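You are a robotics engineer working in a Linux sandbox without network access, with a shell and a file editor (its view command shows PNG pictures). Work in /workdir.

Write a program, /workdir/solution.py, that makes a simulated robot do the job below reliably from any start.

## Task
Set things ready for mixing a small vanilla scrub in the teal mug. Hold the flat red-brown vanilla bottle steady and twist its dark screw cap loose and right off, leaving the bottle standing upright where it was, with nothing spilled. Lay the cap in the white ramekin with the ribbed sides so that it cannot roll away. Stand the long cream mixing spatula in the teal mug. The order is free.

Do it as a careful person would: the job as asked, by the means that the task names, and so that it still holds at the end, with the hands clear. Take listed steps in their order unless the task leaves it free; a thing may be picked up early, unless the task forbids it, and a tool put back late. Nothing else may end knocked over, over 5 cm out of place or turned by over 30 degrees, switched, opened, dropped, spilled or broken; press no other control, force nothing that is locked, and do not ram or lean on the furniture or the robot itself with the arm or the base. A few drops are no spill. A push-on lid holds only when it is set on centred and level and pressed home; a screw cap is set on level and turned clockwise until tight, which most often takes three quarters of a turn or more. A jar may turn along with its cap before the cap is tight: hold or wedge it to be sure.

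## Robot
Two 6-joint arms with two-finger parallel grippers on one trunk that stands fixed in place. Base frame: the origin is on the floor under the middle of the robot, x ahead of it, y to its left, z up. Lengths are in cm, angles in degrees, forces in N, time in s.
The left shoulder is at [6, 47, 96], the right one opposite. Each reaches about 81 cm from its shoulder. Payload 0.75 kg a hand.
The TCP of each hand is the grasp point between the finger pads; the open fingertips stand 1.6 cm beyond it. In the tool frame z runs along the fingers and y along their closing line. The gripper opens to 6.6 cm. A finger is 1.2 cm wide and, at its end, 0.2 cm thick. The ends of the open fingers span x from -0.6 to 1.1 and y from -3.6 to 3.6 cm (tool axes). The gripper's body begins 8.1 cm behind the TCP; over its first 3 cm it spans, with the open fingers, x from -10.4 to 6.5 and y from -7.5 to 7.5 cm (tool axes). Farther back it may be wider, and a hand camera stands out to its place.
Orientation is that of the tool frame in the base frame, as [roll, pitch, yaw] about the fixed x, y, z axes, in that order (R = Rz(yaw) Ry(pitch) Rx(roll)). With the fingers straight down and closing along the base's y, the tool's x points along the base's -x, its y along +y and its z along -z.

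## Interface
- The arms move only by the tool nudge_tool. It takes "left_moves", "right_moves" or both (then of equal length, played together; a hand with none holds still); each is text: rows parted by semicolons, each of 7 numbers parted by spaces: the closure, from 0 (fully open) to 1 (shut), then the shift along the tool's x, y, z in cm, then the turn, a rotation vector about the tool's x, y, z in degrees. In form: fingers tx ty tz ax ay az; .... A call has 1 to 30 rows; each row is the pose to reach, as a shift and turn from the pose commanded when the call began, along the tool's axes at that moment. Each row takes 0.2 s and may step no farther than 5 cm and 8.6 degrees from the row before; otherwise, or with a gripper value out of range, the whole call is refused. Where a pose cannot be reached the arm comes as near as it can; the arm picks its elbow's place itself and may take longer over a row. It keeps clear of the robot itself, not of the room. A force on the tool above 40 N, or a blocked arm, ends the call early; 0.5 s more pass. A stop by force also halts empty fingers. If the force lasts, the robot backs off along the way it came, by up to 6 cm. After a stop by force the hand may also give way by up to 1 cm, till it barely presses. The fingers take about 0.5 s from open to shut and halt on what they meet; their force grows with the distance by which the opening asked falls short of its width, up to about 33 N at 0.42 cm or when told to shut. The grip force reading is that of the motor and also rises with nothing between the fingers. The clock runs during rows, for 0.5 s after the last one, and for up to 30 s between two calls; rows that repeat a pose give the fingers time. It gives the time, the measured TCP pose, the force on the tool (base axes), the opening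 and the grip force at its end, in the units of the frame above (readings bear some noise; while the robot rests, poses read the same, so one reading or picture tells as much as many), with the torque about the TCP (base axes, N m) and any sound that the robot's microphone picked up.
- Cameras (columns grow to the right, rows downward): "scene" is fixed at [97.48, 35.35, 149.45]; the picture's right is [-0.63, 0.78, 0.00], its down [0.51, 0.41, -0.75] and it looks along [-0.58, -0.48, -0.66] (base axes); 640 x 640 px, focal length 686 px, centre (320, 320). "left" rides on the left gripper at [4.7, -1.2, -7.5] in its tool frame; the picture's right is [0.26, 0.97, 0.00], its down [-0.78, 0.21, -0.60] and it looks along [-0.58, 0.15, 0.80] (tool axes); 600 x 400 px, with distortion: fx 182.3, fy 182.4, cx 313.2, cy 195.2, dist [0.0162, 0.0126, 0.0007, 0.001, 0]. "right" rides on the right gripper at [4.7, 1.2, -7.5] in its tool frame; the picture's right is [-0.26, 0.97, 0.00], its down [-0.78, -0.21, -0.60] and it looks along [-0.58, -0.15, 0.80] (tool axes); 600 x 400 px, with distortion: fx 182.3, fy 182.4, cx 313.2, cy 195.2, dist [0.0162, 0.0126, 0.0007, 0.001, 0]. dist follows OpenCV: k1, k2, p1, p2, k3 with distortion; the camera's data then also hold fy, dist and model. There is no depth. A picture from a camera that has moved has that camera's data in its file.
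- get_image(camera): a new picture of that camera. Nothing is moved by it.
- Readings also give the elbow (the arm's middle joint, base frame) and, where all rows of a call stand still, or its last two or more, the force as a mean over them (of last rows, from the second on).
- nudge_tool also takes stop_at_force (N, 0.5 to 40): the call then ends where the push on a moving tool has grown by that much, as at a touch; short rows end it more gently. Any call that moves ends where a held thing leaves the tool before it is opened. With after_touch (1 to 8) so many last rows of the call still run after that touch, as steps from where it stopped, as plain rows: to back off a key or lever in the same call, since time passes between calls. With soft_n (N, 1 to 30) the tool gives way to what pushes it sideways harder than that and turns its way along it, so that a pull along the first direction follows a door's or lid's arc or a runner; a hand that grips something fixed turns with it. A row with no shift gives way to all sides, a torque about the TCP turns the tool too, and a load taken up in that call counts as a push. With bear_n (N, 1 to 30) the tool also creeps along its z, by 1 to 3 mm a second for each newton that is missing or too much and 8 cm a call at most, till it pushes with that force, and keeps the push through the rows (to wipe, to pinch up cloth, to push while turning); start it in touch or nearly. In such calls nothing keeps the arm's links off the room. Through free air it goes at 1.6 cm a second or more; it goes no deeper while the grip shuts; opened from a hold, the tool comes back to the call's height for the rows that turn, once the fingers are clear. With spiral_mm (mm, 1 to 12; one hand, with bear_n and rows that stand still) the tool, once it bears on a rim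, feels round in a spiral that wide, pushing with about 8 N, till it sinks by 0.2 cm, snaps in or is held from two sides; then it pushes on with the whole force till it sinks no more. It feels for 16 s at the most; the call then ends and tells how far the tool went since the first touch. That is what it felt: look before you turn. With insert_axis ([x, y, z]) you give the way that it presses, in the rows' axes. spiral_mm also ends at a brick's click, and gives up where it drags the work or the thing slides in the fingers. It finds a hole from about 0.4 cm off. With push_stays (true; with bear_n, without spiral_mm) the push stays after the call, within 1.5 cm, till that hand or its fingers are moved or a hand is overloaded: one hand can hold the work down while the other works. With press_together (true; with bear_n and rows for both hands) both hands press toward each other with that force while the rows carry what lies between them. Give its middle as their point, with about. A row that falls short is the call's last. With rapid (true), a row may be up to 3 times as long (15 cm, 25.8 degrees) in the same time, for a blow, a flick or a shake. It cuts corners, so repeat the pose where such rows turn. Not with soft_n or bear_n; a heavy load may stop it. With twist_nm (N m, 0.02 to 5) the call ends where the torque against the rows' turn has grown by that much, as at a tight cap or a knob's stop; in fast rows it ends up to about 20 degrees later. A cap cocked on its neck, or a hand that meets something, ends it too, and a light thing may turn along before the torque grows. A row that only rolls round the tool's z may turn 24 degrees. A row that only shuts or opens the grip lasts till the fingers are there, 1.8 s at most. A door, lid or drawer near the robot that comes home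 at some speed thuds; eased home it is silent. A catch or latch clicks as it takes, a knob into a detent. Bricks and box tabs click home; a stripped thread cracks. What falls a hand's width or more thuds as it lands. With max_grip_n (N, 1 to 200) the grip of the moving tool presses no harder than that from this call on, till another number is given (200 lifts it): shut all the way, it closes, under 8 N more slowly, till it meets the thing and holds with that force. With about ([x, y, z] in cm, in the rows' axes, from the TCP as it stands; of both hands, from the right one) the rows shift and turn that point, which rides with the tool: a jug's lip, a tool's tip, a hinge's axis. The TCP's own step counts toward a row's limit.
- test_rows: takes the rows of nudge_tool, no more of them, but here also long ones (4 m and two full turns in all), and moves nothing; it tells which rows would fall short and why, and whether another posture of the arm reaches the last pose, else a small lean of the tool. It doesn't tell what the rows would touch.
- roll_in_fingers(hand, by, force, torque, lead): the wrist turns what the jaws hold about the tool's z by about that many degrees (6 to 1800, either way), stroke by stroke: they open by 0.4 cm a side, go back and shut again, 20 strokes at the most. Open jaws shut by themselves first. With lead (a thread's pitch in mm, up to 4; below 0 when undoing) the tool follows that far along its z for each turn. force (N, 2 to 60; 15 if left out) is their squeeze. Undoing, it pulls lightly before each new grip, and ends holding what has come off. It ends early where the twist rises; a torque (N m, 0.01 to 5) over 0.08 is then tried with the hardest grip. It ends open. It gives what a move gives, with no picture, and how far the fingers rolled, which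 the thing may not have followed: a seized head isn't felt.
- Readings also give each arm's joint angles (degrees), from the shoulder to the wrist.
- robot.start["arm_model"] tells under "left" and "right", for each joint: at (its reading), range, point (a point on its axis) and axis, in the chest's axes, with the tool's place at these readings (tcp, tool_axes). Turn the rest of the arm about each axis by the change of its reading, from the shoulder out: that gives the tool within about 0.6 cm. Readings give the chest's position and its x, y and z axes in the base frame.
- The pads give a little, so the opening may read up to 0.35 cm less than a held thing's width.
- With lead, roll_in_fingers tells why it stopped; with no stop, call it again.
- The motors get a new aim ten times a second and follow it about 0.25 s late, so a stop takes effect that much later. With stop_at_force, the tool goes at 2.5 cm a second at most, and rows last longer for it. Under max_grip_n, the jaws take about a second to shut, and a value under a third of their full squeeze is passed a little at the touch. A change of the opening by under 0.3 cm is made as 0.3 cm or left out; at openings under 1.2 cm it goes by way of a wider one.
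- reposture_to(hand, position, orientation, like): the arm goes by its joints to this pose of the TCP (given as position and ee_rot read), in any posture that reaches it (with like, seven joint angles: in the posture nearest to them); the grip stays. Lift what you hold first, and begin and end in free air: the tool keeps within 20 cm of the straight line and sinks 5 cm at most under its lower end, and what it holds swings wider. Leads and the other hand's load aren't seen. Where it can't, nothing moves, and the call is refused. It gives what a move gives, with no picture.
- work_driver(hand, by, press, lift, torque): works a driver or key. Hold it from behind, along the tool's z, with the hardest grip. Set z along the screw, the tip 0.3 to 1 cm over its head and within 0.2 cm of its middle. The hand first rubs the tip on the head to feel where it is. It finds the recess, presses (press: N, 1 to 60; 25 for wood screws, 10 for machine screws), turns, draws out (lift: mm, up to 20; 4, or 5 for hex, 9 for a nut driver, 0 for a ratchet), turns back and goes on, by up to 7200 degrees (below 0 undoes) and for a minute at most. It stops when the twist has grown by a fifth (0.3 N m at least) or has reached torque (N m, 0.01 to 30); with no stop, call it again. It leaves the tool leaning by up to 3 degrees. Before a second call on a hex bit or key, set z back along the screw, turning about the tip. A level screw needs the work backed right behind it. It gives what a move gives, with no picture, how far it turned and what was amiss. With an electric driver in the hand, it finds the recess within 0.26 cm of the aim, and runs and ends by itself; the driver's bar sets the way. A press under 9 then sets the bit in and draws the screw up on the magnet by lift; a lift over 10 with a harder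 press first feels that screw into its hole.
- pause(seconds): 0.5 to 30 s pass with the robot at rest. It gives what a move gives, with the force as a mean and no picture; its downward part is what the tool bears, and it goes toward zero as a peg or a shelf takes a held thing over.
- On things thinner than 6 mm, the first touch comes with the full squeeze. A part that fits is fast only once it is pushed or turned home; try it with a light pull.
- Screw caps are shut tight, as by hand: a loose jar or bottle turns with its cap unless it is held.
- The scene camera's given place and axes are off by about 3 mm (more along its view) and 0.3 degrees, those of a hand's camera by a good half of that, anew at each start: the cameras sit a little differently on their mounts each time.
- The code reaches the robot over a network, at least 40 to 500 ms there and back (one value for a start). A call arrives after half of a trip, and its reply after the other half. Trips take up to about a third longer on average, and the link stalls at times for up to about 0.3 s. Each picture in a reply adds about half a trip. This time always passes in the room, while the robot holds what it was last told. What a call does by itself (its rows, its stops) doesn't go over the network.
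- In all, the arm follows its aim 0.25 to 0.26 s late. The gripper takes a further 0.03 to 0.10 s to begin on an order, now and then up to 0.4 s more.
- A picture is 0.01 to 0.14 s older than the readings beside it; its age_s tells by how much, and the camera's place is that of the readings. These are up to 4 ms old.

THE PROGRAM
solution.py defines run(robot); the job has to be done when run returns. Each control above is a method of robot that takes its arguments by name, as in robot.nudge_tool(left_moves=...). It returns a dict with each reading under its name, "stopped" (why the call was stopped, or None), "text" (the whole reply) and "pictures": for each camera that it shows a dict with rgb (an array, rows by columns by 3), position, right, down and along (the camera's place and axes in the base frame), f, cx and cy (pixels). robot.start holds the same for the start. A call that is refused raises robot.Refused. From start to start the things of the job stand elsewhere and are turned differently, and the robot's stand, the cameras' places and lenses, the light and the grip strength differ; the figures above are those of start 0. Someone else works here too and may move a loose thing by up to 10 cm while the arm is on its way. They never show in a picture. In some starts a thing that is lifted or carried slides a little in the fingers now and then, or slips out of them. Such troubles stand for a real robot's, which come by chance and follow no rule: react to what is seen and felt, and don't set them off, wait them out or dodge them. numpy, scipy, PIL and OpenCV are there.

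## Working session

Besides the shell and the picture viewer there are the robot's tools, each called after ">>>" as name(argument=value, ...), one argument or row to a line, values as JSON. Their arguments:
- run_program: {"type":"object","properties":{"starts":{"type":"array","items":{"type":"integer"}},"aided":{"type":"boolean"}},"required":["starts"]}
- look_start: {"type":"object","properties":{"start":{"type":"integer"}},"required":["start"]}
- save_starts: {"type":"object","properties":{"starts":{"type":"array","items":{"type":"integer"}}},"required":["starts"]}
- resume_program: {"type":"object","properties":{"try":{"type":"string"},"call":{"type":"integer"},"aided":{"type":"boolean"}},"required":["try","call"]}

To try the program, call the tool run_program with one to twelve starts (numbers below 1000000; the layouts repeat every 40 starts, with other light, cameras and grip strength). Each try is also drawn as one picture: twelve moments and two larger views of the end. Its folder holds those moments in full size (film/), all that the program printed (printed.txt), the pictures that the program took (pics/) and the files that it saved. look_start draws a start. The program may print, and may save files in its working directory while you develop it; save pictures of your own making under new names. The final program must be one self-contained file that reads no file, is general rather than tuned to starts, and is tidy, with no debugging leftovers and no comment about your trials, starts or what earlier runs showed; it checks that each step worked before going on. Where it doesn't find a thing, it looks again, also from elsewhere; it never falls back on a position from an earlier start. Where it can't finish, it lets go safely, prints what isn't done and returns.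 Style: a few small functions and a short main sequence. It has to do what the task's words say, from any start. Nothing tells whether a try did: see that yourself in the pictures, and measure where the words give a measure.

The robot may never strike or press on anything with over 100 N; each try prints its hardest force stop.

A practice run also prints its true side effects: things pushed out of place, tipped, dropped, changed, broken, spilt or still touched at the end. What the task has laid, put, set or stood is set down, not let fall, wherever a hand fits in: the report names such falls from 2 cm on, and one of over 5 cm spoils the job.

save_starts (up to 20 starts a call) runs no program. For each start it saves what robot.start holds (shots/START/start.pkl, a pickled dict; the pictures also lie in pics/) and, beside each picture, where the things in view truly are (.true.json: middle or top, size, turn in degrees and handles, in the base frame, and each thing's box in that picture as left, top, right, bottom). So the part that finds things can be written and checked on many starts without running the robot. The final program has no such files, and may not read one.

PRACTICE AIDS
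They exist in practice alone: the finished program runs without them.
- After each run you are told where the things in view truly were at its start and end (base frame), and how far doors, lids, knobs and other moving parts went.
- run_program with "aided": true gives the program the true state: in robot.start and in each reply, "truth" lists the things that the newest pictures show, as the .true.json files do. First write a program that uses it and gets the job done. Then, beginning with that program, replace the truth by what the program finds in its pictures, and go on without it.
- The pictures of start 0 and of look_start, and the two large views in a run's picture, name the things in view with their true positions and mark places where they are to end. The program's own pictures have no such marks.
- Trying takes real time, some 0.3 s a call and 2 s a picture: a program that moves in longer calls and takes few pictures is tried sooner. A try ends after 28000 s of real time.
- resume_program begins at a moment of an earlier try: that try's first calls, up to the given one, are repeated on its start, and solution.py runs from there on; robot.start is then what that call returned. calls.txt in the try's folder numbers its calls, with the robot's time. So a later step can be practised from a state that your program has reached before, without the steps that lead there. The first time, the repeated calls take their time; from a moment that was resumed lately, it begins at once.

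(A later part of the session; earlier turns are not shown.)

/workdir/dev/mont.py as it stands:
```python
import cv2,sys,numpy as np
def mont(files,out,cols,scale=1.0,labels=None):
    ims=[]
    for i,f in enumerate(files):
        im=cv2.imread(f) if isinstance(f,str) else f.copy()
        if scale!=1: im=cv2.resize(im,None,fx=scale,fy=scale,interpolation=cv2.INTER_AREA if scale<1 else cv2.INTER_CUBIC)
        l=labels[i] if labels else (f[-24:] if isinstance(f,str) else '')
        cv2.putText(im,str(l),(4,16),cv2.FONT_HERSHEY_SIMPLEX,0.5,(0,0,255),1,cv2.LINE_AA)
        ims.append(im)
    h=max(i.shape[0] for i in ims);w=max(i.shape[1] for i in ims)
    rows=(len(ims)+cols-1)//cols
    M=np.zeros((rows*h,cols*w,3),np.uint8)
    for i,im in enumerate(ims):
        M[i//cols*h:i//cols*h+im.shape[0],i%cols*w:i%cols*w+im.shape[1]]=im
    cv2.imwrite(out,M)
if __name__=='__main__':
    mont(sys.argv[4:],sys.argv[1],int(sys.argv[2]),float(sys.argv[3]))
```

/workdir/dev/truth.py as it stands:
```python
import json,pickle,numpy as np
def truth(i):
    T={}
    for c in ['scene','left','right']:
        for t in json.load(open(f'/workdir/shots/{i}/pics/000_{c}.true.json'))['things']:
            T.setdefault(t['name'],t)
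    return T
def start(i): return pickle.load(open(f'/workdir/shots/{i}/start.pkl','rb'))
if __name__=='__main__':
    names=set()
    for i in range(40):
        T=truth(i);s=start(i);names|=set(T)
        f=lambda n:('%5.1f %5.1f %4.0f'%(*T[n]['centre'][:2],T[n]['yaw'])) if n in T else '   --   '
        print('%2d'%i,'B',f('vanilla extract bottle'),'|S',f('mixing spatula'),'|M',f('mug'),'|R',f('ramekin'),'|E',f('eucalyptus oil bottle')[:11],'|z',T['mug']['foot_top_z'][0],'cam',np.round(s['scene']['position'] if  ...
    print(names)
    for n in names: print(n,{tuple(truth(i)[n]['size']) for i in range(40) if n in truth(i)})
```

View /workdir/dev/z.png

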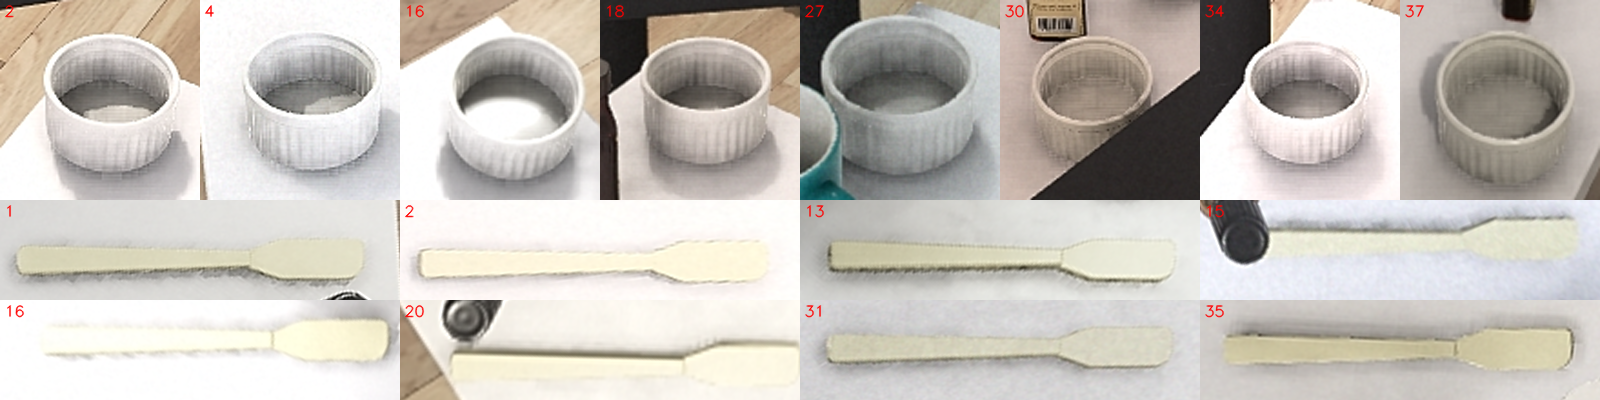

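```bash
mkdir -p /workdir/src; cd /workdir/src; cat > a_geometry.py <<'E'
"""Uncap the vanilla bottle, lay the cap in the ramekin, stand the spatula in the mug.

Lengths are in cm and angles in degrees, in the robot's base frame. The scene camera
finds the things; each hand's camera then tells where that hand truly is among them.
"""
import itertools
from dataclasses import dataclass, replace

import cv2
import numpy as np
from scipy import ndimage
from scipy.spatial.transform import Rotation

TABLE = 76.0
UP = np.array([0.0, 0.0, 1.0])
SIDE = {"left": -1, "right": 1}
OTHER = {"left": "right", "right": "left"}


class Trouble(Exception):
    """A step did not work out."""


# ---------------------------------------------------------------- poses and kinematics

def spin(vector):
    """Rotation matrix of a rotation vector."""
    return Rotation.from_rotvec(vector, degrees=True).as_matrix()


def turn_of(matrix):
    """Rotation vector of a rotation matrix."""
    return Rotation.from_matrix(matrix).as_rotvec(degrees=True)


def rz(angle):
    c, s = np.cos(np.radians(angle)), np.sin(np.radians(angle))
    return np.array([[c, -s, 0], [s, c, 0], [0, 0, 1]])


def ry(angle):
    c, s = np.cos(np.radians(angle)), np.sin(np.radians(angle))
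    return np.array([[c, 0, s], [0, 1, 0], [-s, 0, c]])


def bearing(vector):
    return np.degrees(np.arctan2(vector[1], vector[0]))


def wrap(angle, period=360):
    return (angle + period / 2) % period - period / 2


def aim(heading, tilt=0, roll=0):
    """Tool axes with the fingers tilted from straight down toward a heading."""
    return rz(heading) @ ry(180 - tilt) @ rz(roll)


@dataclass(frozen=True)
class Pose:
    p: np.ndarray
    R: np.ndarray

    def __matmul__(self, other):
        return Pose(self.p + self.R @ other.p, self.R @ other.R)

    def inverse(self):
        return Pose(-self.R.T @ self.p, self.R.T)

    def place(self, points):
        return self.p + np.asarray(points) @ self.R.T

    def moved(self, shift, turn=None):
        """Shifted, and turned about its own origin, along the base's axes."""
        return Pose(self.p + shift, self.R if turn is None else spin(turn) @ self.R)

    def offset_to(self, other):
        return np.r_[other.p - self.p, turn_of(other.R @ self.R.T)]


def on_table(x, y, yaw=0, height=0):
    return Pose(np.array([x, y, TABLE + height]), rz(yaw))


UPPER_ARM, FOREARM, HAND, ELBOW_BEND = 30.59, 30.0, 19.97, 11.31
JOINT_LOW = np.array([-170, -100, 20, -172, -102, -172])
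JOINT_HIGH = np.array([170, 68, 170, 172, 122, 172])


def shoulder(side):
    return np.array([6.0, -47.0 * SIDE[side], 96.0])


def forward(side, q):
    """Tool pose and elbow point at six joint angles."""
    s = SIDE[side]
    waist = rz(s * q[0])
    elbow = shoulder(side) + UPPER_ARM * (waist @ ry(q[1] + ELBOW_BEND))[:, 2]
    forearm = waist @ ry(q[1] + q[2])
    R = forearm @ rz(s * q[3]) @ ry(q[4]) @ rz(s * q[5])
    return Pose(elbow + FOREARM * forearm[:, 2] + HAND * R[:, 2], R), elbow


def postures(side, pose):
    """The joint angles within range that reach a tool pose: none, one or two sets."""
    s = SIDE[side]
    wrist = pose.p - HAND * pose.R[:, 2] - shoulder(side)
    cosine = (wrist @ wrist - UPPER_ARM ** 2 - FOREARM ** 2) / (2 * UPPER_ARM * FOREARM)
    if abs(cosine) > 1:
        return []
    bend = np.arccos(cosine)
    lean = np.arctan2(np.hypot(*wrist[:2]), wrist[2]) - np.arctan2(
        FOREARM * np.sin(bend), UPPER_ARM + FOREARM * cosine)
    arm = [s * bearing(wrist), np.degrees(lean) - ELBOW_BEND, np.degrees(bend) + ELBOW_BEND]
    W = (rz(bearing(wrist)) @ ry(arm[1] + arm[2])).T @ pose.R
    pitch = np.degrees(np.arccos(np.clip(W[2, 2], -1, 1)))
    both = [np.array(arm + [s * bearing(k * W[:2, 2]), k * pitch, s * bearing(k * W[2, :2] * [-1, 1])])
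            for k in (1, -1)]
    return [q for q in both if (q > JOINT_LOW).all() and (q < JOINT_HIGH).all()]


def hand_balls(opening):
    """The gripper as balls (x, y, z, radius) in the tool frame."""
    finger = [(0, .3, 1, .6), (0, .4, -.3, .9), (0, .7, -1.8, 1.3), (-1, 1, -3.2, 1.2), (1.3, 1, -3.2, 1.2),
              (-1.5, 1, -4.8, 1.2), (1.9, 1, -4.6, 1.2), (-1, 1, -6.5, 1.2), (1, 1, -6.5, 1.2)]
    balls = [(x, s * (y + opening / 2), z, r) for s in (-1, 1) for x, y, z, r in finger]
    balls += [(s * (2.3 - .17 * abs(y)), y, -8.5, 1.3) for s in (-1, 0, 1) for y in np.linspace(-6.4, 6.4, 9)]
    balls += [(5.4, y, -8.3, 1.1) for y in (-1.3, 1.3)]
    balls += [(x, y, z, 1.3) for y in (-1.1, 1.1)
              for x, z in [(-9.4, -11), (-9.9, -12), (-7.6, -12), (-8, -13), (-5, -12.8)]]
    return np.array(balls + [(0, 0, z, 3.2) for z in (-12, -15, -18, -20)])


def arm_balls(side, q, opening, pose=None):
    """Gripper, forearm and upper arm as balls in the base frame."""
    tool, elbow = forward(side, q)
    hand, steps = hand_balls(opening), np.linspace(0, 1, 9)[1:, None]
    wrist = tool.p - HAND * tool.R[:, 2]
    links = np.r_[wrist + steps * (elbow - wrist), elbow + steps * (shoulder(side) - elbow)]
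    return np.r_[np.c_[(pose or tool).place(hand[:, :3]), hand[:, 3]], np.c_[links, np.full(len(links), 3.6)]]


E
cat > b_vision.py <<'E'
# ---------------------------------------------------------------- shapes and pictures

def drum(radius, *heights, long=0.0, wide=0.0):
    """Corner points of a cylinder, or of a box with rounded upright edges."""
    a = np.radians(np.arange(7.5, 360, 15))
    rim = np.c_[radius * np.cos(a) + long * np.sign(np.cos(a)), radius * np.sin(a) + wide * np.sign(np.sin(a))]
    return np.concatenate([np.c_[rim, np.full(len(a), z)] for z in heights])


def plate(outline, thickness):
    """Corner points of a flat part, from (x, half width) pairs."""
    return np.array([(x, s * w, z) for x, w in outline for s in (-1, 1) for z in (0, thickness)])


CAP_SEAT, CAP_HEIGHT, CAP_WIDTH = 9.0, 1.5, 2.4
# Each shape is a list of convex parts, with the colour cue that is stronger inside the part.
SHAPES = {
    "bottle": [(np.r_[drum(.55, .1, 6.8, long=1.75, wide=.7), drum(.85, 8.3)], "dark"),
               (drum(.85, 8.3, 10.2), "dark")],
    "cap": [(drum(CAP_WIDTH / 2, 0, CAP_HEIGHT), "dark")],
    "mug": [(drum(3.88, .4, 9.4), "teal")],
    "ramekin": [(drum(3.95, 4.5), "shade")],
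    "spatula": [(plate([(-8.75, .5), (-8.5, .72), (2.9, .45)], .4), "cream"),
                (plate([(2.9, .5), (4.6, 1.03), (8.3, 1.05), (8.75, .7)], .3), "cream")],
}
SHAPES["capped"] = SHAPES["bottle"] + [(SHAPES["cap"][0][0] + CAP_SEAT * UP, "dark")]
FINGER = np.array([(x, y, z) for x, z, thick in [(-.6, 1.7, .3), (.7, 1.7, .3), (3.2, -3.7, 2.3), (3.2, -6, 2.3),
                                                 (-2.7, -6, 2.3), (-2.7, -4, 2.3)] for y in (0, thick)])


def colour_cues(rgb, white):
    """Pictures in which a step of 1 is a clear edge of the thing that the cue stands for."""
    r, g, b = np.moveaxis(cv2.GaussianBlur(rgb, (0, 0), .7) / white, 2, 0)
    light = (r + g + b) / 3
    return {"dark": -np.minimum(g, .5) / .08,
            "teal": np.clip((g - r) / (g + r + .08), .05, .4) / .08,
            "shade": -np.log(np.maximum(light, .3)) / .05,
            "cream": np.clip((g - b - 1.5 * np.maximum(r - g, 0)) / light.clip(.6), 0, .2) / .025}


class View:
    """A picture, the pose of its camera and the pixels that the robot hides."""

    def __init__(self, picture):
        axes = np.array([picture[k] for k in ("right", "down", "along")]).T
        self.camera = Pose(np.array(picture["position"], float), Rotation.from_matrix(axes).as_matrix())
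        self.focal = np.array([picture["f"], picture.get("fy", picture["f"])])
        self.centre = np.array([picture["cx"], picture["cy"]]) - .5
        self.lens = picture.get("dist", np.zeros(5))
        self.rgb = np.asarray(picture["rgb"], np.float32)
        self.hidden = np.zeros(self.rgb.shape[:2], np.uint8)
        self.white = self.table_colour()
        self.cues = colour_cues(self.rgb, self.white)
        self.edge_cache = {}

    def project(self, points, camera=None):
        camera = camera or self.camera
        local = (points - camera.p) @ camera.R
        x, y = np.moveaxis(np.clip(local[..., :2] / np.maximum(local[..., 2:], .05), -3, 3), -1, 0)
        k1, k2, p1, p2, _ = self.lens
        rr = x * x + y * y
        gain = 1 + k1 * rr + k2 * rr * rr
        bent = [x * gain + 2 * p1 * x * y + p2 * (rr + 2 * x * x), y * gain + p1 * (rr + 2 * y * y) + 2 * p2 * x * y]
        return np.stack(bent, -1) * self.focal + self.centre

    def pick(self, image, pixels, outside=0):
        """Values of an image at the nearest pixels."""
        u, v = np.moveaxis(np.rint(pixels).astype(int), -1, 0)
        height, width = image.shape[:2]
        inside = (u >= 0) & (u < width) & (v >= 0) & (v < height)
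        return np.where(inside, image[v.clip(0, height - 1), u.clip(0, width - 1)], outside)

    def table_colour(self):
        x, y = np.mgrid[25:80:1., -45:45:1.]
        pixels = self.project(np.stack([x, y, np.full_like(x, TABLE)], -1).reshape(-1, 3))
        colours = np.stack([self.pick(self.rgb[..., k], pixels, -1) for k in range(3)], -1)
        colours = colours[colours[:, 0] >= 0]
        if len(colours) < 50:
            colours = self.rgb[::8, ::8].reshape(-1, 3)
        return np.median(colours[colours.sum(1) >= np.percentile(colours.sum(1), 70)], 0).clip(40)

    def hull(self, points):
        return cv2.convexHull(self.project(points).astype(np.float32))

    def hide_balls(self, balls):
        depth = (balls[:, :3] - self.camera.p) @ self.camera.R[:, 2]
        for centre, size, z in zip(self.project(balls[:, :3]), balls[:, 3] + .6, depth):
            if z > size:
                cv2.circle(self.hidden, tuple(map(int, centre)), int(self.focal[0] * size / z), 1, -1)

    def hide_fingers(self, tool, opening):
        for s in (-1, 1):
            corners = tool.place((FINGER + [0, opening / 2, 0]) * [1, s, 1])
            steps = np.linspace(0, 1, 5)[:, None, None]
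            points = np.concatenate([c + steps * (corners - c) for c in corners]).reshape(-1, 3)
            points = points[(points - self.camera.p) @ self.camera.R[:, 2] > 1]
            cv2.fillConvexPoly(self.hidden, self.hull(points).astype(np.int32), 1)

    def edges(self, cue, reach):
        """For eight outward directions: how clear an edge of a cue lies within reach of each pixel."""
        if (cue, reach) not in self.edge_cache:
            gx, gy = (cv2.Sobel(self.cues[cue], cv2.CV_32F, *d, scale=1 / 8) for d in ((1, 0), (0, 1)))
            disc = cv2.getStructuringElement(cv2.MORPH_ELLIPSE, (2 * reach + 1,) * 2)
            maps = []
            for a in np.radians(np.arange(0, 360, 45)):
                along, across = -gx * np.cos(a) - gy * np.sin(a), gx * np.sin(a) - gy * np.cos(a)
                clear = np.clip(along - .7 * abs(across), 0, 1) * (self.hidden == 0)
                maps.append(cv2.blur(cv2.dilate(clear.astype(np.float32), disc), (reach, reach)))
            self.edge_cache[cue, reach] = maps
        return self.edge_cache[cue, reach]


@dataclass
class Thing:
    shape: str
    pose: Pose


def outline(view, thing, count=70):
    """Points along a thing's outline in a view (in the thing's frame) and their outward normals."""
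    parts = [(corners, view.project(thing.pose.place(corners)).astype(np.float32))
             for corners, _ in SHAPES[thing.shape]]
    rings = [cv2.convexHull(pixels, returnPoints=False)[:, 0] for _, pixels in parts]
    spacing = sum(cv2.arcLength(pixels[ring], True) for (_, pixels), ring in zip(parts, rings)) / count + 1e-6
    points, normals = [], []
    for (corners, pixels), ring in zip(parts, rings):
        ring = np.r_[ring, ring[0]]
        steps = np.diff(pixels[ring], axis=0)
        run = np.r_[0, np.cumsum(np.linalg.norm(steps, axis=1) + 1e-6)]
        at = np.arange(spacing / 2, run[-1], spacing)
        side = np.searchsorted(run, at) - 1
        points.append(np.stack([np.interp(at, run, corners[ring, k]) for k in range(3)], 1))
        normals.append(steps[side][:, ::-1] * [1, -1] / np.diff(run)[side, None])
    points, normals = np.concatenate(points), np.concatenate(normals)
    beyond = view.project(thing.pose.place(points)) + 1.5 * normals
    free = [all(cv2.pointPolygonTest(pixels[ring], tuple(map(float, b)), False) < 0
                for (_, pixels), ring in zip(parts, rings)) for b in beyond]
    return points[free], normals[free]


def edge_score(view, thing, pixels, normals, reach):
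    """How well edges back an outline, for each of many placings of it in the picture."""
    maps = view.edges(SHAPES[thing.shape][0][1], reach)
    bins = np.rint(bearing(normals.T) / 45).astype(int) % 8
    return sum(view.pick(maps[b], pixels[..., bins == b, :]).sum(-1) for b in range(8)) / max(len(bins), 1)


def edge_offsets(view, thing, pixels, normals, reach):
    """Distance along each normal to the best edge, and how clear that edge is (0 to 1)."""
    steps = np.arange(-reach - 2, reach + 3)
    line = (pixels[:, None] + steps[:, None] * normals[:, None]).astype(np.float32)
    values = cv2.remap(view.cues[SHAPES[thing.shape][0][1]], line, None, cv2.INTER_LINEAR, None, cv2.BORDER_REPLICATE)
    fall = (values[:, :-2] - values[:, 2:]) / 2
    peak = (fall[:, 1:-1] >= fall[:, :-2]) & (fall[:, 1:-1] >= fall[:, 2:])
    merit = peak * fall[:, 1:-1].clip(0, 1.5) * np.exp(-.5 * (steps[2:-2] / reach) ** 2)
    best, rows = merit.argmax(1), np.arange(len(pixels))
    before, top, after = (fall[rows, best + k] for k in range(3))
    offset = best - reach + np.clip(.5 * (after - before) / (2 * top - before - after + 1e-6), -.5, .5)
    return offset, np.clip(1.5 * top - .25, 0, 1) * (merit.max(1) > 0)


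def in_sight(view, pixels, normals):
    return (view.pick(view.hidden, pixels + 3 * normals, 1) == 0) & (view.pick(view.hidden, pixels - 2 * normals, 1) == 0)


def backing(view, thing):
    """The share of a thing's outline that is in sight, and the share of that which edges back."""
    points, normals = outline(view, thing)
    pixels = view.project(thing.pose.place(points))
    seen = in_sight(view, pixels, normals)
    if seen.sum() < 5:
        return 0.0, 0.0
    offset, clear = edge_offsets(view, thing, pixels[seen], normals[seen], 3)
    return seen.mean(), np.mean(clear * np.exp(-.5 * (offset / 1.3) ** 2))


def align(view, things, slacks, tool=None, tool_slack=None, reaches=(8, 6, 4, 3, 2, 2)):
    """Shift things, and the tool that bears the camera, till outlines and edges agree.

    A slack is how far a pose may be off: (x, y, z, and the turns about them). Gives the tool's pose.
    """
    mount = tool and tool.inverse() @ view.camera
    start = [tool or view.camera] + [thing.pose for thing in things]
    slack = np.concatenate([tool_slack if tool else np.zeros(6), *slacks])
    state, basis = np.zeros(len(slack)), np.eye(6) * 1e-2
    for reach in (*reaches, None):
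        poses = [pose.moved(x[:3], x[3:]) for pose, x in zip(start, (state * slack).reshape(-1, 6))]
        view.camera = poses[0] @ mount if tool else view.camera
        for thing, pose in zip(things, poses[1:]):
            thing.pose = pose
        if reach is None:
            return poses[0]
        normal_matrix, pull = np.eye(len(slack)), -state
        for n, thing in enumerate(things, 1):
            points, normals = outline(view, thing)
            pixels = view.project(thing.pose.place(points))
            seen = in_sight(view, pixels, normals)
            if not seen.any():
                continue
            points, normals, pixels = points[seen], normals[seen], pixels[seen]
            offset, clear = edge_offsets(view, thing, pixels, normals, reach)
            rates = np.zeros((len(points), len(slack)))
            for k, step in enumerate(basis):
                moved = view.project(thing.pose.moved(step[:3], step[3:]).place(points))
                rates[:, 6 * n + k] = ((moved - pixels) * normals).sum(1) * 100
                if tool:
                    moved = view.project(thing.pose.place(points), poses[0].moved(step[:3], step[3:]) @ mount)
                    rates[:, k] = ((moved - pixels) * normals).sum(1) * 100
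            rates *= slack
            weight = clear / (1 + (2.5 * offset / reach) ** 2) / 1.5 ** 2
            normal_matrix += rates.T @ (weight[:, None] * rates)
            pull = pull + rates.T @ (weight * offset)
        state = state + np.linalg.solve(normal_matrix, pull)


STANDING = np.array([2, 2, 0, 0, 0, 20])
YAWS = {"capped": range(0, 180, 30), "bottle": range(0, 180, 30), "spatula": range(0, 360, 6)}


def search(view, shape, centres, tries=6):
    """Look for a shape standing on the table round some places; gives (score, thing), best first."""
    block = np.mgrid[-7:8:1., -7:8:1., 0:1].reshape(3, -1).T
    guesses = []
    for (x, y), yaw in itertools.product(centres, YAWS.get(shape, [0])):
        thing = Thing(shape, on_table(x, y, yaw))
        reach = int(np.clip(.6 * view.focal[0] / np.linalg.norm(thing.pose.p - view.camera.p), 3, 8)) // 2 * 2 + 1
        points, normals = outline(view, thing, 40)
        scores = edge_score(view, thing, view.project(thing.pose.place(points) + block[:, None]), normals, reach)
        guesses.append((scores.max(), Thing(shape, thing.pose.moved(block[scores.argmax()]))))
    found = []
    for _, thing in sorted(guesses, key=lambda guess: -guess[0]):
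        if sum(np.linalg.norm(thing.pose.p - other.pose.p) < 3 for _, other in found) < (3 if shape in YAWS else 1):
            align(view, [thing], [STANDING])
            seen, backed = backing(view, thing)
            found.append((backed * min(1, seen / .7), thing))
        if len(found) == tries:
            break
    return sorted(found, key=lambda pair: -pair[0])


WORK_AREA = list(itertools.product(range(28, 80, 15), range(-45, 46, 15)))


E
cd ..; cat > dev/lib.py <<'E'
import glob,sys,pickle,json,time
for f in sorted(glob.glob('/workdir/src/[a-y]_*.py')): exec(compile(open(f).read(),f,'exec'))
sys.path.insert(0,'/workdir/dev')
from truth import truth,start
from mont import mont
np.set_printoptions(precision=2,suppress=True,linewidth=200)
def q6(o,h): return np.delete(o[h+'_joint angles'],2)
def true_things(T):
    if isinstance(T,list): T={t['name']:t for t in T}
    D={}
    for k,n,sh in [('bottle','vanilla extract bottle','capped'),('mug','mug','mug'),('ramekin','ramekin','ramekin'),('spatula','mixing spatula','spatula')]:
        if n not in T: continue
        t=T[n];c=np.array(t['centre'][:2])
        if k=='mug': c=c-1.87*rz(t['yaw'])[:2,0]
        D[k]=Thing(sh,on_table(*c,t['yaw']))
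    return D
def read_pose(o,h): return Pose(np.array(o[h+'_position']),Rotation.from_euler('xyz',o[h+'_ee_rot'],degrees=True).as_matrix())
def mkview(o,name):
    v=View(o['pictures'][name])
    for h in SIDE:
        if h==name: v.hide_fingers(read_pose(o,h),o[h+'_grip_width'])
        else: v.hide_balls(arm_balls(h,q6(o,h),o[h+'_grip_width']))
    return v
def draw(v,things,scale=1,mask=True):
    im=cv2.resize(v.rgb[...,::-1].astype(np.uint8),None,fx=scale,fy=scale,interpolation=cv2.INTER_CUBIC)
    if mask:
        cs,_=cv2.findContours(cv2.resize(v.hidden,None,fx=scale,fy=scale),cv2.RETR_LIST,cv2.CHAIN_APPROX_SIMPLE);cv2.drawContours(im,cs,-1,(255,100,0),1)
    for t in things:
        P,N=outline(v,t,90)
        for u in v.project(t.pose.place(P)): cv2.circle(im,tuple(int(x) for x in np.rint((u+.5)*scale-.5)),0 if scale<2 else 1,(0,0,255),-1)
    return im
E
cat > dev/t1.py <<'E'
from lib import *
for i in (map(int,sys.argv[1:]) if len(sys.argv)>1 else range(40)):
    t0=time.time();s=start(i);v=mkview(s,'scene');T=true_things(truth(i));o='%2d'%i
    for k,t in T.items():
        F=search(v,t.shape,WORK_AREA);sc,b=F[0];d=t.pose.offset_to(b.pose)
        nx=next((s2 for s2,x in F if np.linalg.norm(x.pose.p-b.pose.p)>3),0)
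        da=wrap(d[5],180 if k=='bottle' else 360) if k in('bottle','spatula') else 0
        o+=' |%s %.2f/%.2f %5.1f %5.1f %4.0f%s'%(k[0],sc,nx,d[0],d[1],da,'!!' if np.hypot(*d[:2])>2 or abs(da)>10 else '  ')
    print(o,'%.1fs'%(time.time()-t0),flush=True)
E
cd dev; python3 t1.py
```

```text
 0 |b 0.70/0.42   0.3   0.4   10   |m 0.37/0.01   0.3   0.3    0   |r 0.79/0.76   0.3   0.4    0   |s 0.91/0.29   0.2   0.5    0   3.6s
 1 |b 0.82/0.41   0.8   0.0    1   |m 0.33/0.07   0.5   0.1    0   |r 0.74/0.64   0.7  -0.2    0   |s 0.96/0.42   0.6   0.0    0   3.4s
 2 |b 0.60/0.43   0.5   0.4   -1   |m 0.34/0.19   0.3   0.4    0   |r 0.79/0.74   0.3   0.4    0   |s 0.96/0.37   0.4   0.5    0   3.3s
 3 |b 0.59/0.37  -0.4  -0.4   -8   |m 0.34/0.09  -0.4  -0.3    0   |r 0.92/0.76  -0.1  -0.6    0   |s 0.91/0.33  -0.3  -0.4    0   3.3s
 4 |b 0.69/0.31   0.5   0.6    8   |m 0.37/0.10   0.5   0.6    0   |r 0.69/0.50   0.4   0.6    0   |s 0.87/0.24   0.4   0.7    0   3.3s
 5 |b 0.61/0.39  -0.2  -0.5   -7   |m 0.28/0.08  -0.3  -0.5    0   |r 0.84/0.60  -0.3  -0.4    0   |s 0.95/0.41  -0.2  -0.4   -0   3.1s
 6 |b 0.56/0.38  -0.2   0.1    6   |m 0.31/0.22  -0.4   0.1    0   |r 0.81/0.66   3.2 -23.0    0!! |s 0.69/0.24  -0.1   0.1   -0   3.3s
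 7 |b 0.57/0.35  -0.0  -0.4    9   |m 0.29/0.11  -0.1  -0.0    0   |r 0.71/0.65  -0.1  -0.3    0   |s 0.94/0.23  -0.1  -0.4   -0   3.2s
 8 |b 0.55/0.38  -0.4  -0.9  -20!! |m 0.40/0.17   0.0  -0.3    0   |r 0.86/0.64   0.0  -0.7    0   |s 0.86/0.49  -0.1  -0.8    0   3.1s
 9 |b 0.60/0.40   0.4  -0.0    8   |m 0.42/0.04   0.1  -0.1    0   |r 0.71/0.69   0.3  -0.2    0   |s 0.75/0.41   0.3  -0.0    0   3.2s
10 |b 0.65/0.34   0.1   0.8   -9   |m 0.38/0.24   0.3   0.7    0   |r 0.87/0.79   9.0 -32.7    0!! |s 0.88/0.51  -0.0   0.7    0   3.1s
11 |b 0.60/0.55  -0.3  -0.4  -11!! |m 0.37/0.19  -0.3  -0.9    0   |r 0.65/0.60  -0.2  -0.6    0   |s 0.85/0.37  -0.2  -0.5    1   3.2s
12 |b 0.66/0.33  -0.4  -0.2  -14!! |m 0.32/0.09  -0.5   0.3    0   |r 0.82/0.56  -0.4  -0.2    0   |s 0.64/0.45  -0.5  -0.2    0   3.3s
13 |b 0.76/0.36   0.0   0.4   -6   |m 0.34/0.09  -0.1   0.3    0   |r 0.84/0.83  19.0 -12.3    0!! |s 0.92/0.41  -0.0   0.4   -1   3.4s
14 |b 0.62/0.42   0.2   0.3    2   |m 0.27/0.06  -0.4   0.3    0   |r 0.88/0.66  -0.1   0.3    0   |s 0.92/0.50  -0.2   0.4    0   3.2s
15 |b 0.54/0.38   0.6   0.2   14!! |m 0.43/0.17   0.4  -0.1    0   |r 0.82/0.79   0.5   0.0    0   |s 0.76/0.47   0.4   0.0    1   3.4s
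16 |b 0.57/0.40   0.7   0.5    6   |m 0.23/0.16   0.7   0.6    0   |r 0.67/0.58   0.8   0.5    0   |s 0.88/0.34   0.8   0.4    0   2.8s
17 |b 0.75/0.34   0.0  -0.2   10!! |m 0.30/0.10  -0.2  -0.0    0   |r 0.83/0.60  -0.0  -0.2    0   |s 0.95/0.45  -0.0  -0.1   -0   3.2s
18 |b 0.47/0.39   0.0   0.4   -9   |m 0.35/0.07   0.1   0.5    0   |r 0.84/0.81  -0.0   0.3    0   |s 0.95/0.44   0.1   0.6    0   3.3s
19 |b 0.61/0.33  -0.1  -0.4   16!! |m 0.29/0.14  -0.2  -0.1    0   |r 0.82/0.47  -0.3  -0.5    0   |s 0.94/0.18  -0.2  -0.4    0   3.2s
20 |b 0.52/0.46  -0.3  -1.6   -0   |m 0.24/0.09  -0.4  -1.3    0   |r 0.76/0.70  28.7 -10.5    0!! |s 0.83/0.49  -0.6  -1.5    0   3.4s
21 |b 0.55/0.34   0.6  -0.1    7   |m 0.27/0.06   0.3   0.1    0   |r 0.85/0.65   0.6  -0.0    0   |s 0.67/0.33   0.7  -0.1    0   3.1s
22 |b 0.58/0.26   0.1  -0.0    8   |m 0.32/0.06  -0.3   0.1    0   |r 0.79/0.58  -0.0   0.1    0   |s 0.96/0.35   0.1   0.1   -0   3.4s
23 |b 0.47/0.41  -0.3   0.7   14!! |m 0.25/0.18  -0.3   0.7    0   |r 0.82/0.67  -0.4   0.8    0   |s 0.92/0.53  -0.3   0.7   -0   3.3s
24 |b 0.60/0.44   0.1  -0.4  -12!! |m 0.40/0.10  -0.2  -0.5    0   |r 0.82/0.76  17.5 -32.2    0!! |s 0.96/0.48  -0.1  -0.4    0   3.0s
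25 |b 0.67/0.32  -0.1  -0.2    9   |m 0.40/0.28   0.2  -0.7    0   |r 0.84/0.74  14.9 -23.7    0!! |s 0.96/0.25  -0.1  -0.2    0   3.4s
26 |b 0.58/0.40   0.1  -0.2   12!! |m 0.22/0.07  -0.2  -0.2    0   |r 0.71/0.51  -0.1  -0.3    0   |s 0.81/0.31   0.0  -0.1    1   3.5s
27 |b 0.66/0.42   0.1   0.0    6   |m 0.40/0.18  -0.4  -0.0    0   |r 0.65/0.35  -0.5   0.2    0   |s 0.49/0.21  -0.2   0.2   -0   3.3s
28 |b 0.62/0.44  -0.0   0.0   -5   |m 0.32/0.10  -0.4   0.1    0   |r 0.74/0.62  -0.0  -0.1    0   |s 0.82/0.50  -0.2  -0.0   -0   3.3s
29 |b 0.64/0.43  -0.2  -0.5  -30!! |m 0.41/0.00  -0.2  -0.8    0   |r 0.80/0.77  34.3 -23.8    0!! |s 0.98/0.54  -0.3  -0.5    0   3.3s
30 |b 0.62/0.40   0.5   0.5    7   |m 0.38/0.20   0.7  -0.1    0   |r 0.77/0.72   0.5   0.2    0   |s 0.79/0.49   0.7   0.3    1   3.3s
31 |b 0.50/0.37  -0.3   0.0   -9   |m 0.33/0.07  -0.5   0.3    0   |r 0.81/0.66  -0.0  -0.1    0   |s 0.89/0.41  -0.3  -0.1    0   3.4s
32 |b 0.67/0.34   0.5   0.0  -11!! |m 0.22/0.06   0.2   0.1    0   |r 0.90/0.58   0.6  -0.0    0   |s 0.66/0.56   0.5   0.1    0   3.6s
33 |b 0.74/0.39  -0.1  -0.0   18!! |m 0.33/0.06  -0.5   0.3    0   |r 0.89/0.60  -0.1   0.2    0   |s 0.96/0.51  -0.3   0.2   -0   3.5s
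34 |b 0.62/0.32   0.0   0.3   -6   |m 0.28/0.16   0.0   0.2    0   |r 0.81/0.58   0.1   0.2    0   |s 0.40/0.33  -4.4  -4.2  178!! 3.7s
35 |b 0.58/0.35   0.0   0.1  -10!! |m 0.35/0.11   0.1  -0.4    0   |r 0.71/0.69  -0.1  -0.1    0   |s 0.96/0.50  -0.1  -0.1    0   3.8s
36 |b 0.53/0.44  -0.8   0.0   -7   |m 0.40/0.18  -1.0  -0.1    0   |r 0.87/0.71   1.4 -33.4    0!! |s 0.89/0.37  -0.7   0.0   -0   3.8s
37 |b 0.48/0.37  -0.6   0.1    9   |m 0.36/0.06  -0.9  -0.4    0   |r 0.81/0.67  -0.5  -0.0    0   |s 0.92/0.35  -0.7  -0.0   -1   3.7s
38 |b 0.69/0.31   0.1  -0.1   11!! |m 0.41/0.12  -0.1  -0.5    0   |r 0.85/0.76  19.2 -16.5    0!! |s 0.96/0.50   0.1  -0.1    0   3.6s
39 |b 0.56/0.31   0.6   0.1   12!! |m 0.42/0.19   0.3   0.2    0   |r 0.93/0.67   0.8  -0.1    0   |s 0.70/0.00   0.4  -0.1    0   3.4s
```

```bash
cd /workdir/dev; cat > t2.py <<'E'
from lib import *
ims=[]
for k,r,sc in [('bottle',50,4),('mug',66,3)]:
  for i in [1,2,3,19]:
    s=start(i);v=mkview(s,'scene');T=true_things(truth(i))
    p0=T['spatula'].pose;align(v,[T['spatula']],[STANDING]);d=T['spatula'].pose.p-p0.p
    t=T[k];t.pose=t.pose.moved(d);u=((v.project(t.pose.p+5*UP)+.5)*sc).astype(int)
    ims.append(cv2.copyMakeBorder(draw(v,[t],sc),200,200,200,200,0)[u[1]:u[1]+400,u[0]:u[0]+400])
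mont(ims,'z.png',4)
E
python3 t2.py
```

```text
(no output)
```

View /workdir/dev/z.png

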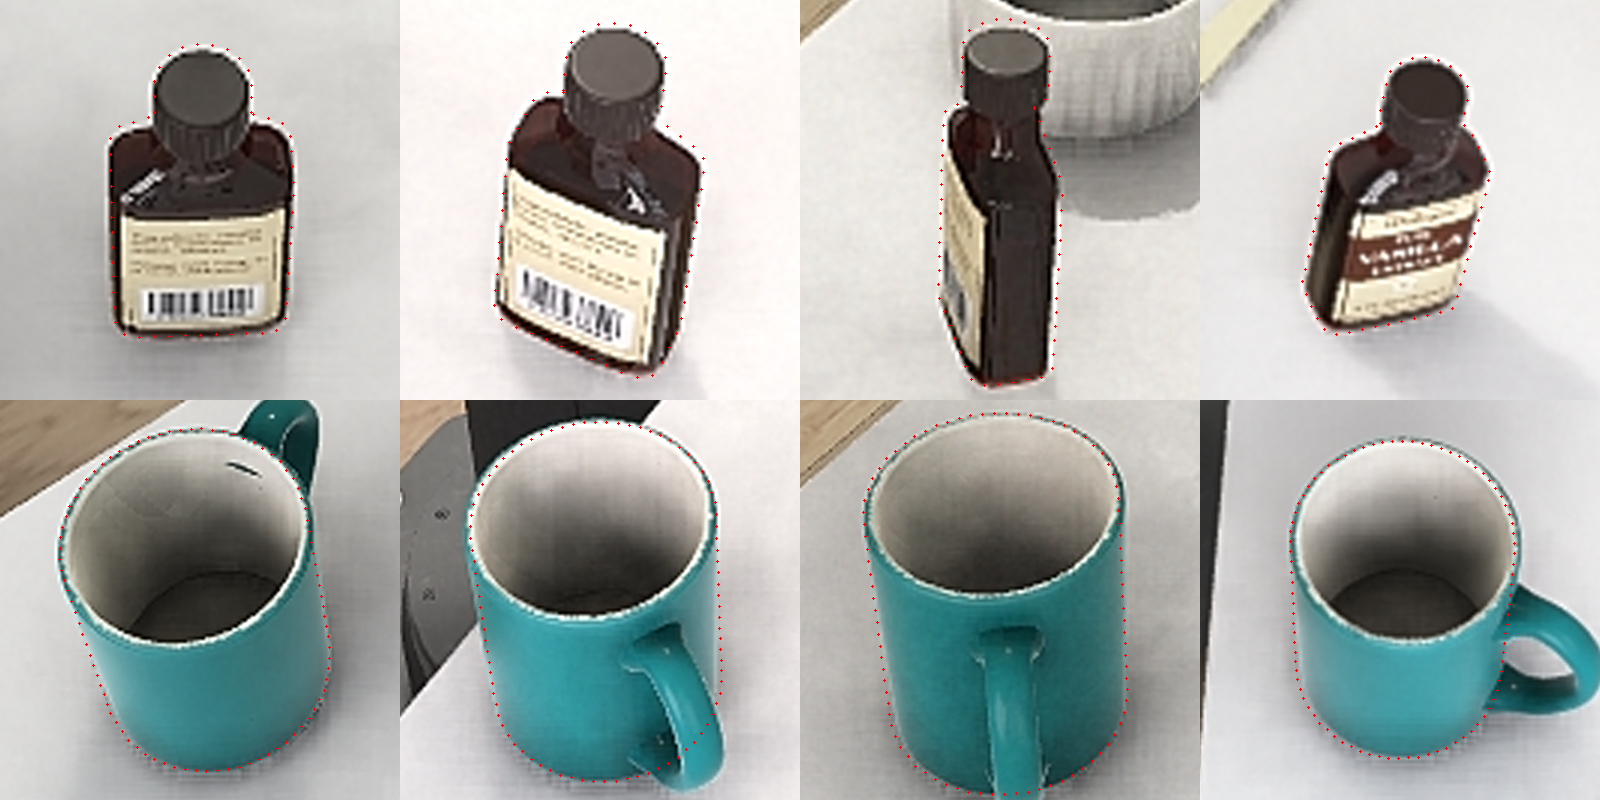

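```bash
cd /workdir; python3 - <<'E'
s=open('src/b_vision.py').read()
a=s.index('# Each shape is a list');b=s.index('FINGER = ')
s=s[:a]+'''@dataclass(frozen=True)
class Shape:
    """Convex parts, and mouths in them, that a colour cue sets off from what lies round them."""
    cue: str
    parts: list
    mouths: tuple = ()


BODY = np.r_[drum(.5, .1, 6.8, long=1.75, wide=.7), drum(.85, 8.3)]
SHAPES = {
    "capped": Shape("dark", [BODY, drum(.85, 8.3, 9.0), drum(1.17, 9.0, 10.45)]),
    "bottle": Shape("dark", [BODY, drum(.85, 8.3, 10.2)]),
    "cap": Shape("dark", [drum(1.17, 0, 1.45)]),
    "mug": Shape("teal", [drum(3.8, .4, 9.4)], (drum(3.65, 9.45),)),
    "ramekin": Shape("light", [], (drum(3.95, 4.5),)),
    "spatula": Shape("cream", [plate([(-8.75, .5), (-8.5, .72), (2.9, .45)], .4),
                               plate([(2.9, .5), (4.6, 1.03), (8.3, 1.05), (8.75, .7)], .3)]),
}
'''+s[b:]
s=s.replace('''CAP_WIDTH = 9.0, 1.5, 2.4
@''','''CAP_WIDTH = 9.0, 1.5, 2.4


@''')
s=s.replace('''-np.minimum(g, .5) / .08''','''-np.minimum(g, .9) / .12''')
s=s.replace('''np.clip((g - r) / (g + r + .08), .05, .4) / .08''','''np.maximum(g - r, .01) / .04''')
s=s.replace('''"shade": -np.log(np.maximum(light, .3)) / .05''','''"light": np.log(np.maximum(light, .3)) / .05''')
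s=s.replace('SHAPES[thing.shape][0][1]','SHAPES[thing.shape].cue')
a=s.index('def outline(');b=s.index('def edge_score')
s=s[:a]+'''def outline(view, thing, count=70):
    """Points along a thing's outline in a view (in the thing's frame) and their outward normals."""
    shape, loops = SHAPES[thing.shape], []
    for corners in (*shape.parts, *shape.mouths):
        pixels = view.project(thing.pose.place(corners)).astype(np.float32)
        ring = cv2.convexHull(pixels, returnPoints=False)[:, 0]
        loops.append((corners[np.r_[ring, ring[0]]], pixels[np.r_[ring, ring[0]]]))
    spacing = sum(cv2.arcLength(pixels, False) for _, pixels in loops) / count + 1e-6
    points, normals = [], []
    for n, (corners, pixels) in enumerate(loops):
        steps = np.diff(pixels, axis=0)
        run = np.r_[0, np.cumsum(np.linalg.norm(steps, axis=1) + 1e-6)]
        at = np.arange(spacing / 2, run[-1], spacing)
        side = np.searchsorted(run, at) - 1
        spots = np.stack([np.interp(at, run, corners[:, k]) for k in range(3)], 1)
        outward = steps[side][:, ::-1] * [1, -1] / np.diff(run)[side, None]
        if n < len(shape.parts):
            free = [all(cv2.pointPolygonTest(other, tuple(beyond), False) < 0 for _, other in loops)
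                    for beyond in view.project(thing.pose.place(spots)) + 1.5 * outward]
            spots, outward = spots[free], outward[free]
        points.append(spots)
        normals.append(outward if n < len(shape.parts) else -outward)
    return np.concatenate(points), np.concatenate(normals)


'''+s[b:]
s=s.replace('''STANDING = np''','''def register(view, things, tool, spread=7.0):
    """Turn the tool that bears the camera to where the things' outlines best meet edges."""
    mount = tool.inverse() @ view.camera
    turns = np.mgrid[-1:1:11j, -1:1:11j, -1:1:11j].reshape(3, -1).T * spread
    cameras = [tool.moved(np.zeros(3), turn) @ mount for turn in turns]
    scores = -.15 * (np.linalg.norm(turns, axis=1) / spread) ** 2
    for thing in things:
        points, normals = outline(view, thing, 30)
        pixels = np.array([view.project(thing.pose.place(points), camera) for camera in cameras])
        scores += edge_score(view, thing, pixels, normals, 5)
    view.camera = cameras[scores.argmax()]
    return view.camera @ mount.inverse()


STANDING = np''')
open('src/b_vision.py','w').write(s)
E
cat > dev/fitshape.py <<'E'
from lib import *
from scipy.optimize import least_squares
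import copy
V=[]
for i in range(40):
    s=start(i);v=mkview(s,'scene');T=true_things(truth(i));v.rgb=None;V.append((v,T))
def bottle(x):
    body=np.r_[drum(x[0],x[1],x[2],long=x[3]-x[0],wide=x[4]-x[0]),drum(x[5],x[6])]
    return Shape('dark',[body,drum(x[5],x[6],x[8]),drum(x[7],x[8],x[9])])
def mug(x): return Shape('teal',[np.r_[drum(x[0],x[1],x[2]),drum(x[5],0.05)]],(drum(x[3],x[4]),))
def ram(x): return Shape('light',[],(drum(x[0],x[1]),))
def spat(x): return Shape('cream',[plate([(-x[0],x[1]-.2),(-x[0]+.25,x[1]),(2.9,x[2])],x[7]),plate([(2.9,.5),(x[3],x[4]),(x[5]-.45,x[4]),(x[5],x[4]-.35)],x[6])])
M={'bottle':('capped',bottle,[.5,.1,6.8,2.25,1.2,.85,8.3,1.17,9,10.45]),'mug':('mug',mug,[3.8,.4,9.4,3.65,9.45,3.4]),'ramekin':('ramekin',ram,[3.95,4.5]),'spatula':('spatula',spat,[8.75,.72,.45,4.6,1.05,8.75,.3,.4])}
X={k:np.array(m[2],float) for k,m in M.items()}
def sd(v,t,sh,uv):
    # signed distance of edge points to the outline of shape sh
    out=[]
    for P in (*sh.parts,*sh.mouths):
        h=v.hull(t.pose.place(P));out.append([-cv2.pointPolygonTest(h,tuple(u),True) for u in uv])
    return np.array(out)
for it in range(5):
    for k,m in M.items(): SHAPES[m[0]]=m[1](X[k])
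    for v,T in V:
        th=copy.deepcopy(list(T.values()))
        tool=Pose(np.array([45,5,78.]),np.eye(3))
        align(v,th,[np.array([.03,.03,0,0,0,.3])]*4,tool,np.array([1,1,.5,.3,.3,.3]),reaches=(8,6,4,3,2,2) if it==0 else (3,2))
    for k,m in M.items():
        A=[];b=[];W=[]
        for v,T in V:
            t=T[k];P,N=outline(v,t);px=v.project(t.pose.place(P));ok=in_sight(v,px,N)
            if ok.sum()<5: continue
            off,cl=edge_offsets(v,t,px[ok],N[ok],3);uv=px[ok];d0=sd(v,t,m[1](X[k]),uv);which=abs(d0).argmin(0);r=np.arange(len(uv))
            sg=np.where(which<len(SHAPES[m[0]].parts),1,-1)
            A.append(np.array([-(sd(v,t,m[1](X[k]+.02*e),uv)-d0)[which,r]/.02*sg for e in np.eye(len(X[k]))]).T);b.append(off);W.append(cl/(1+off**2))
        A,b,W=map(np.concatenate,(A,b,W))
        X[k]+=np.linalg.solve(A.T@(W[:,None]*A)+np.eye(len(X[k]))*100,A.T@(W*b))
        if it in(0,4): print(it,k,X[k],'backing %.2f'%np.mean([backing(v,T[k])[1] for v,T in V]),flush=True)
E
cd dev; time python3 fitshape.py
```

```text
0 bottle [ 0.71  0.09  6.79  2.29  1.18  0.87  8.18  1.16  8.99 10.42] backing 0.80
0 mug [3.81 0.5  9.82 3.73 9.51 3.38] backing 0.52
0 ramekin [4.03 4.51] backing 0.79
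0 spatula [8.67 0.71 0.43 4.62 1.03 8.71 0.25 0.38] backing 0.83
4 bottle [ 0.82  0.06  6.8   2.32  1.18  1.08  7.61  1.16  9.05 10.4 ] backing 0.86
4 mug [ 3.83  0.56 10.01  3.77  9.53  3.46] backing 0.61
4 ramekin [4.07 4.51] backing 0.94
4 spatula [8.66 0.71 0.43 4.61 1.03 8.73 0.19 0.33] backing 0.86
real	0m7.784s
user	0m7.493s
sys	0m0.427s
```

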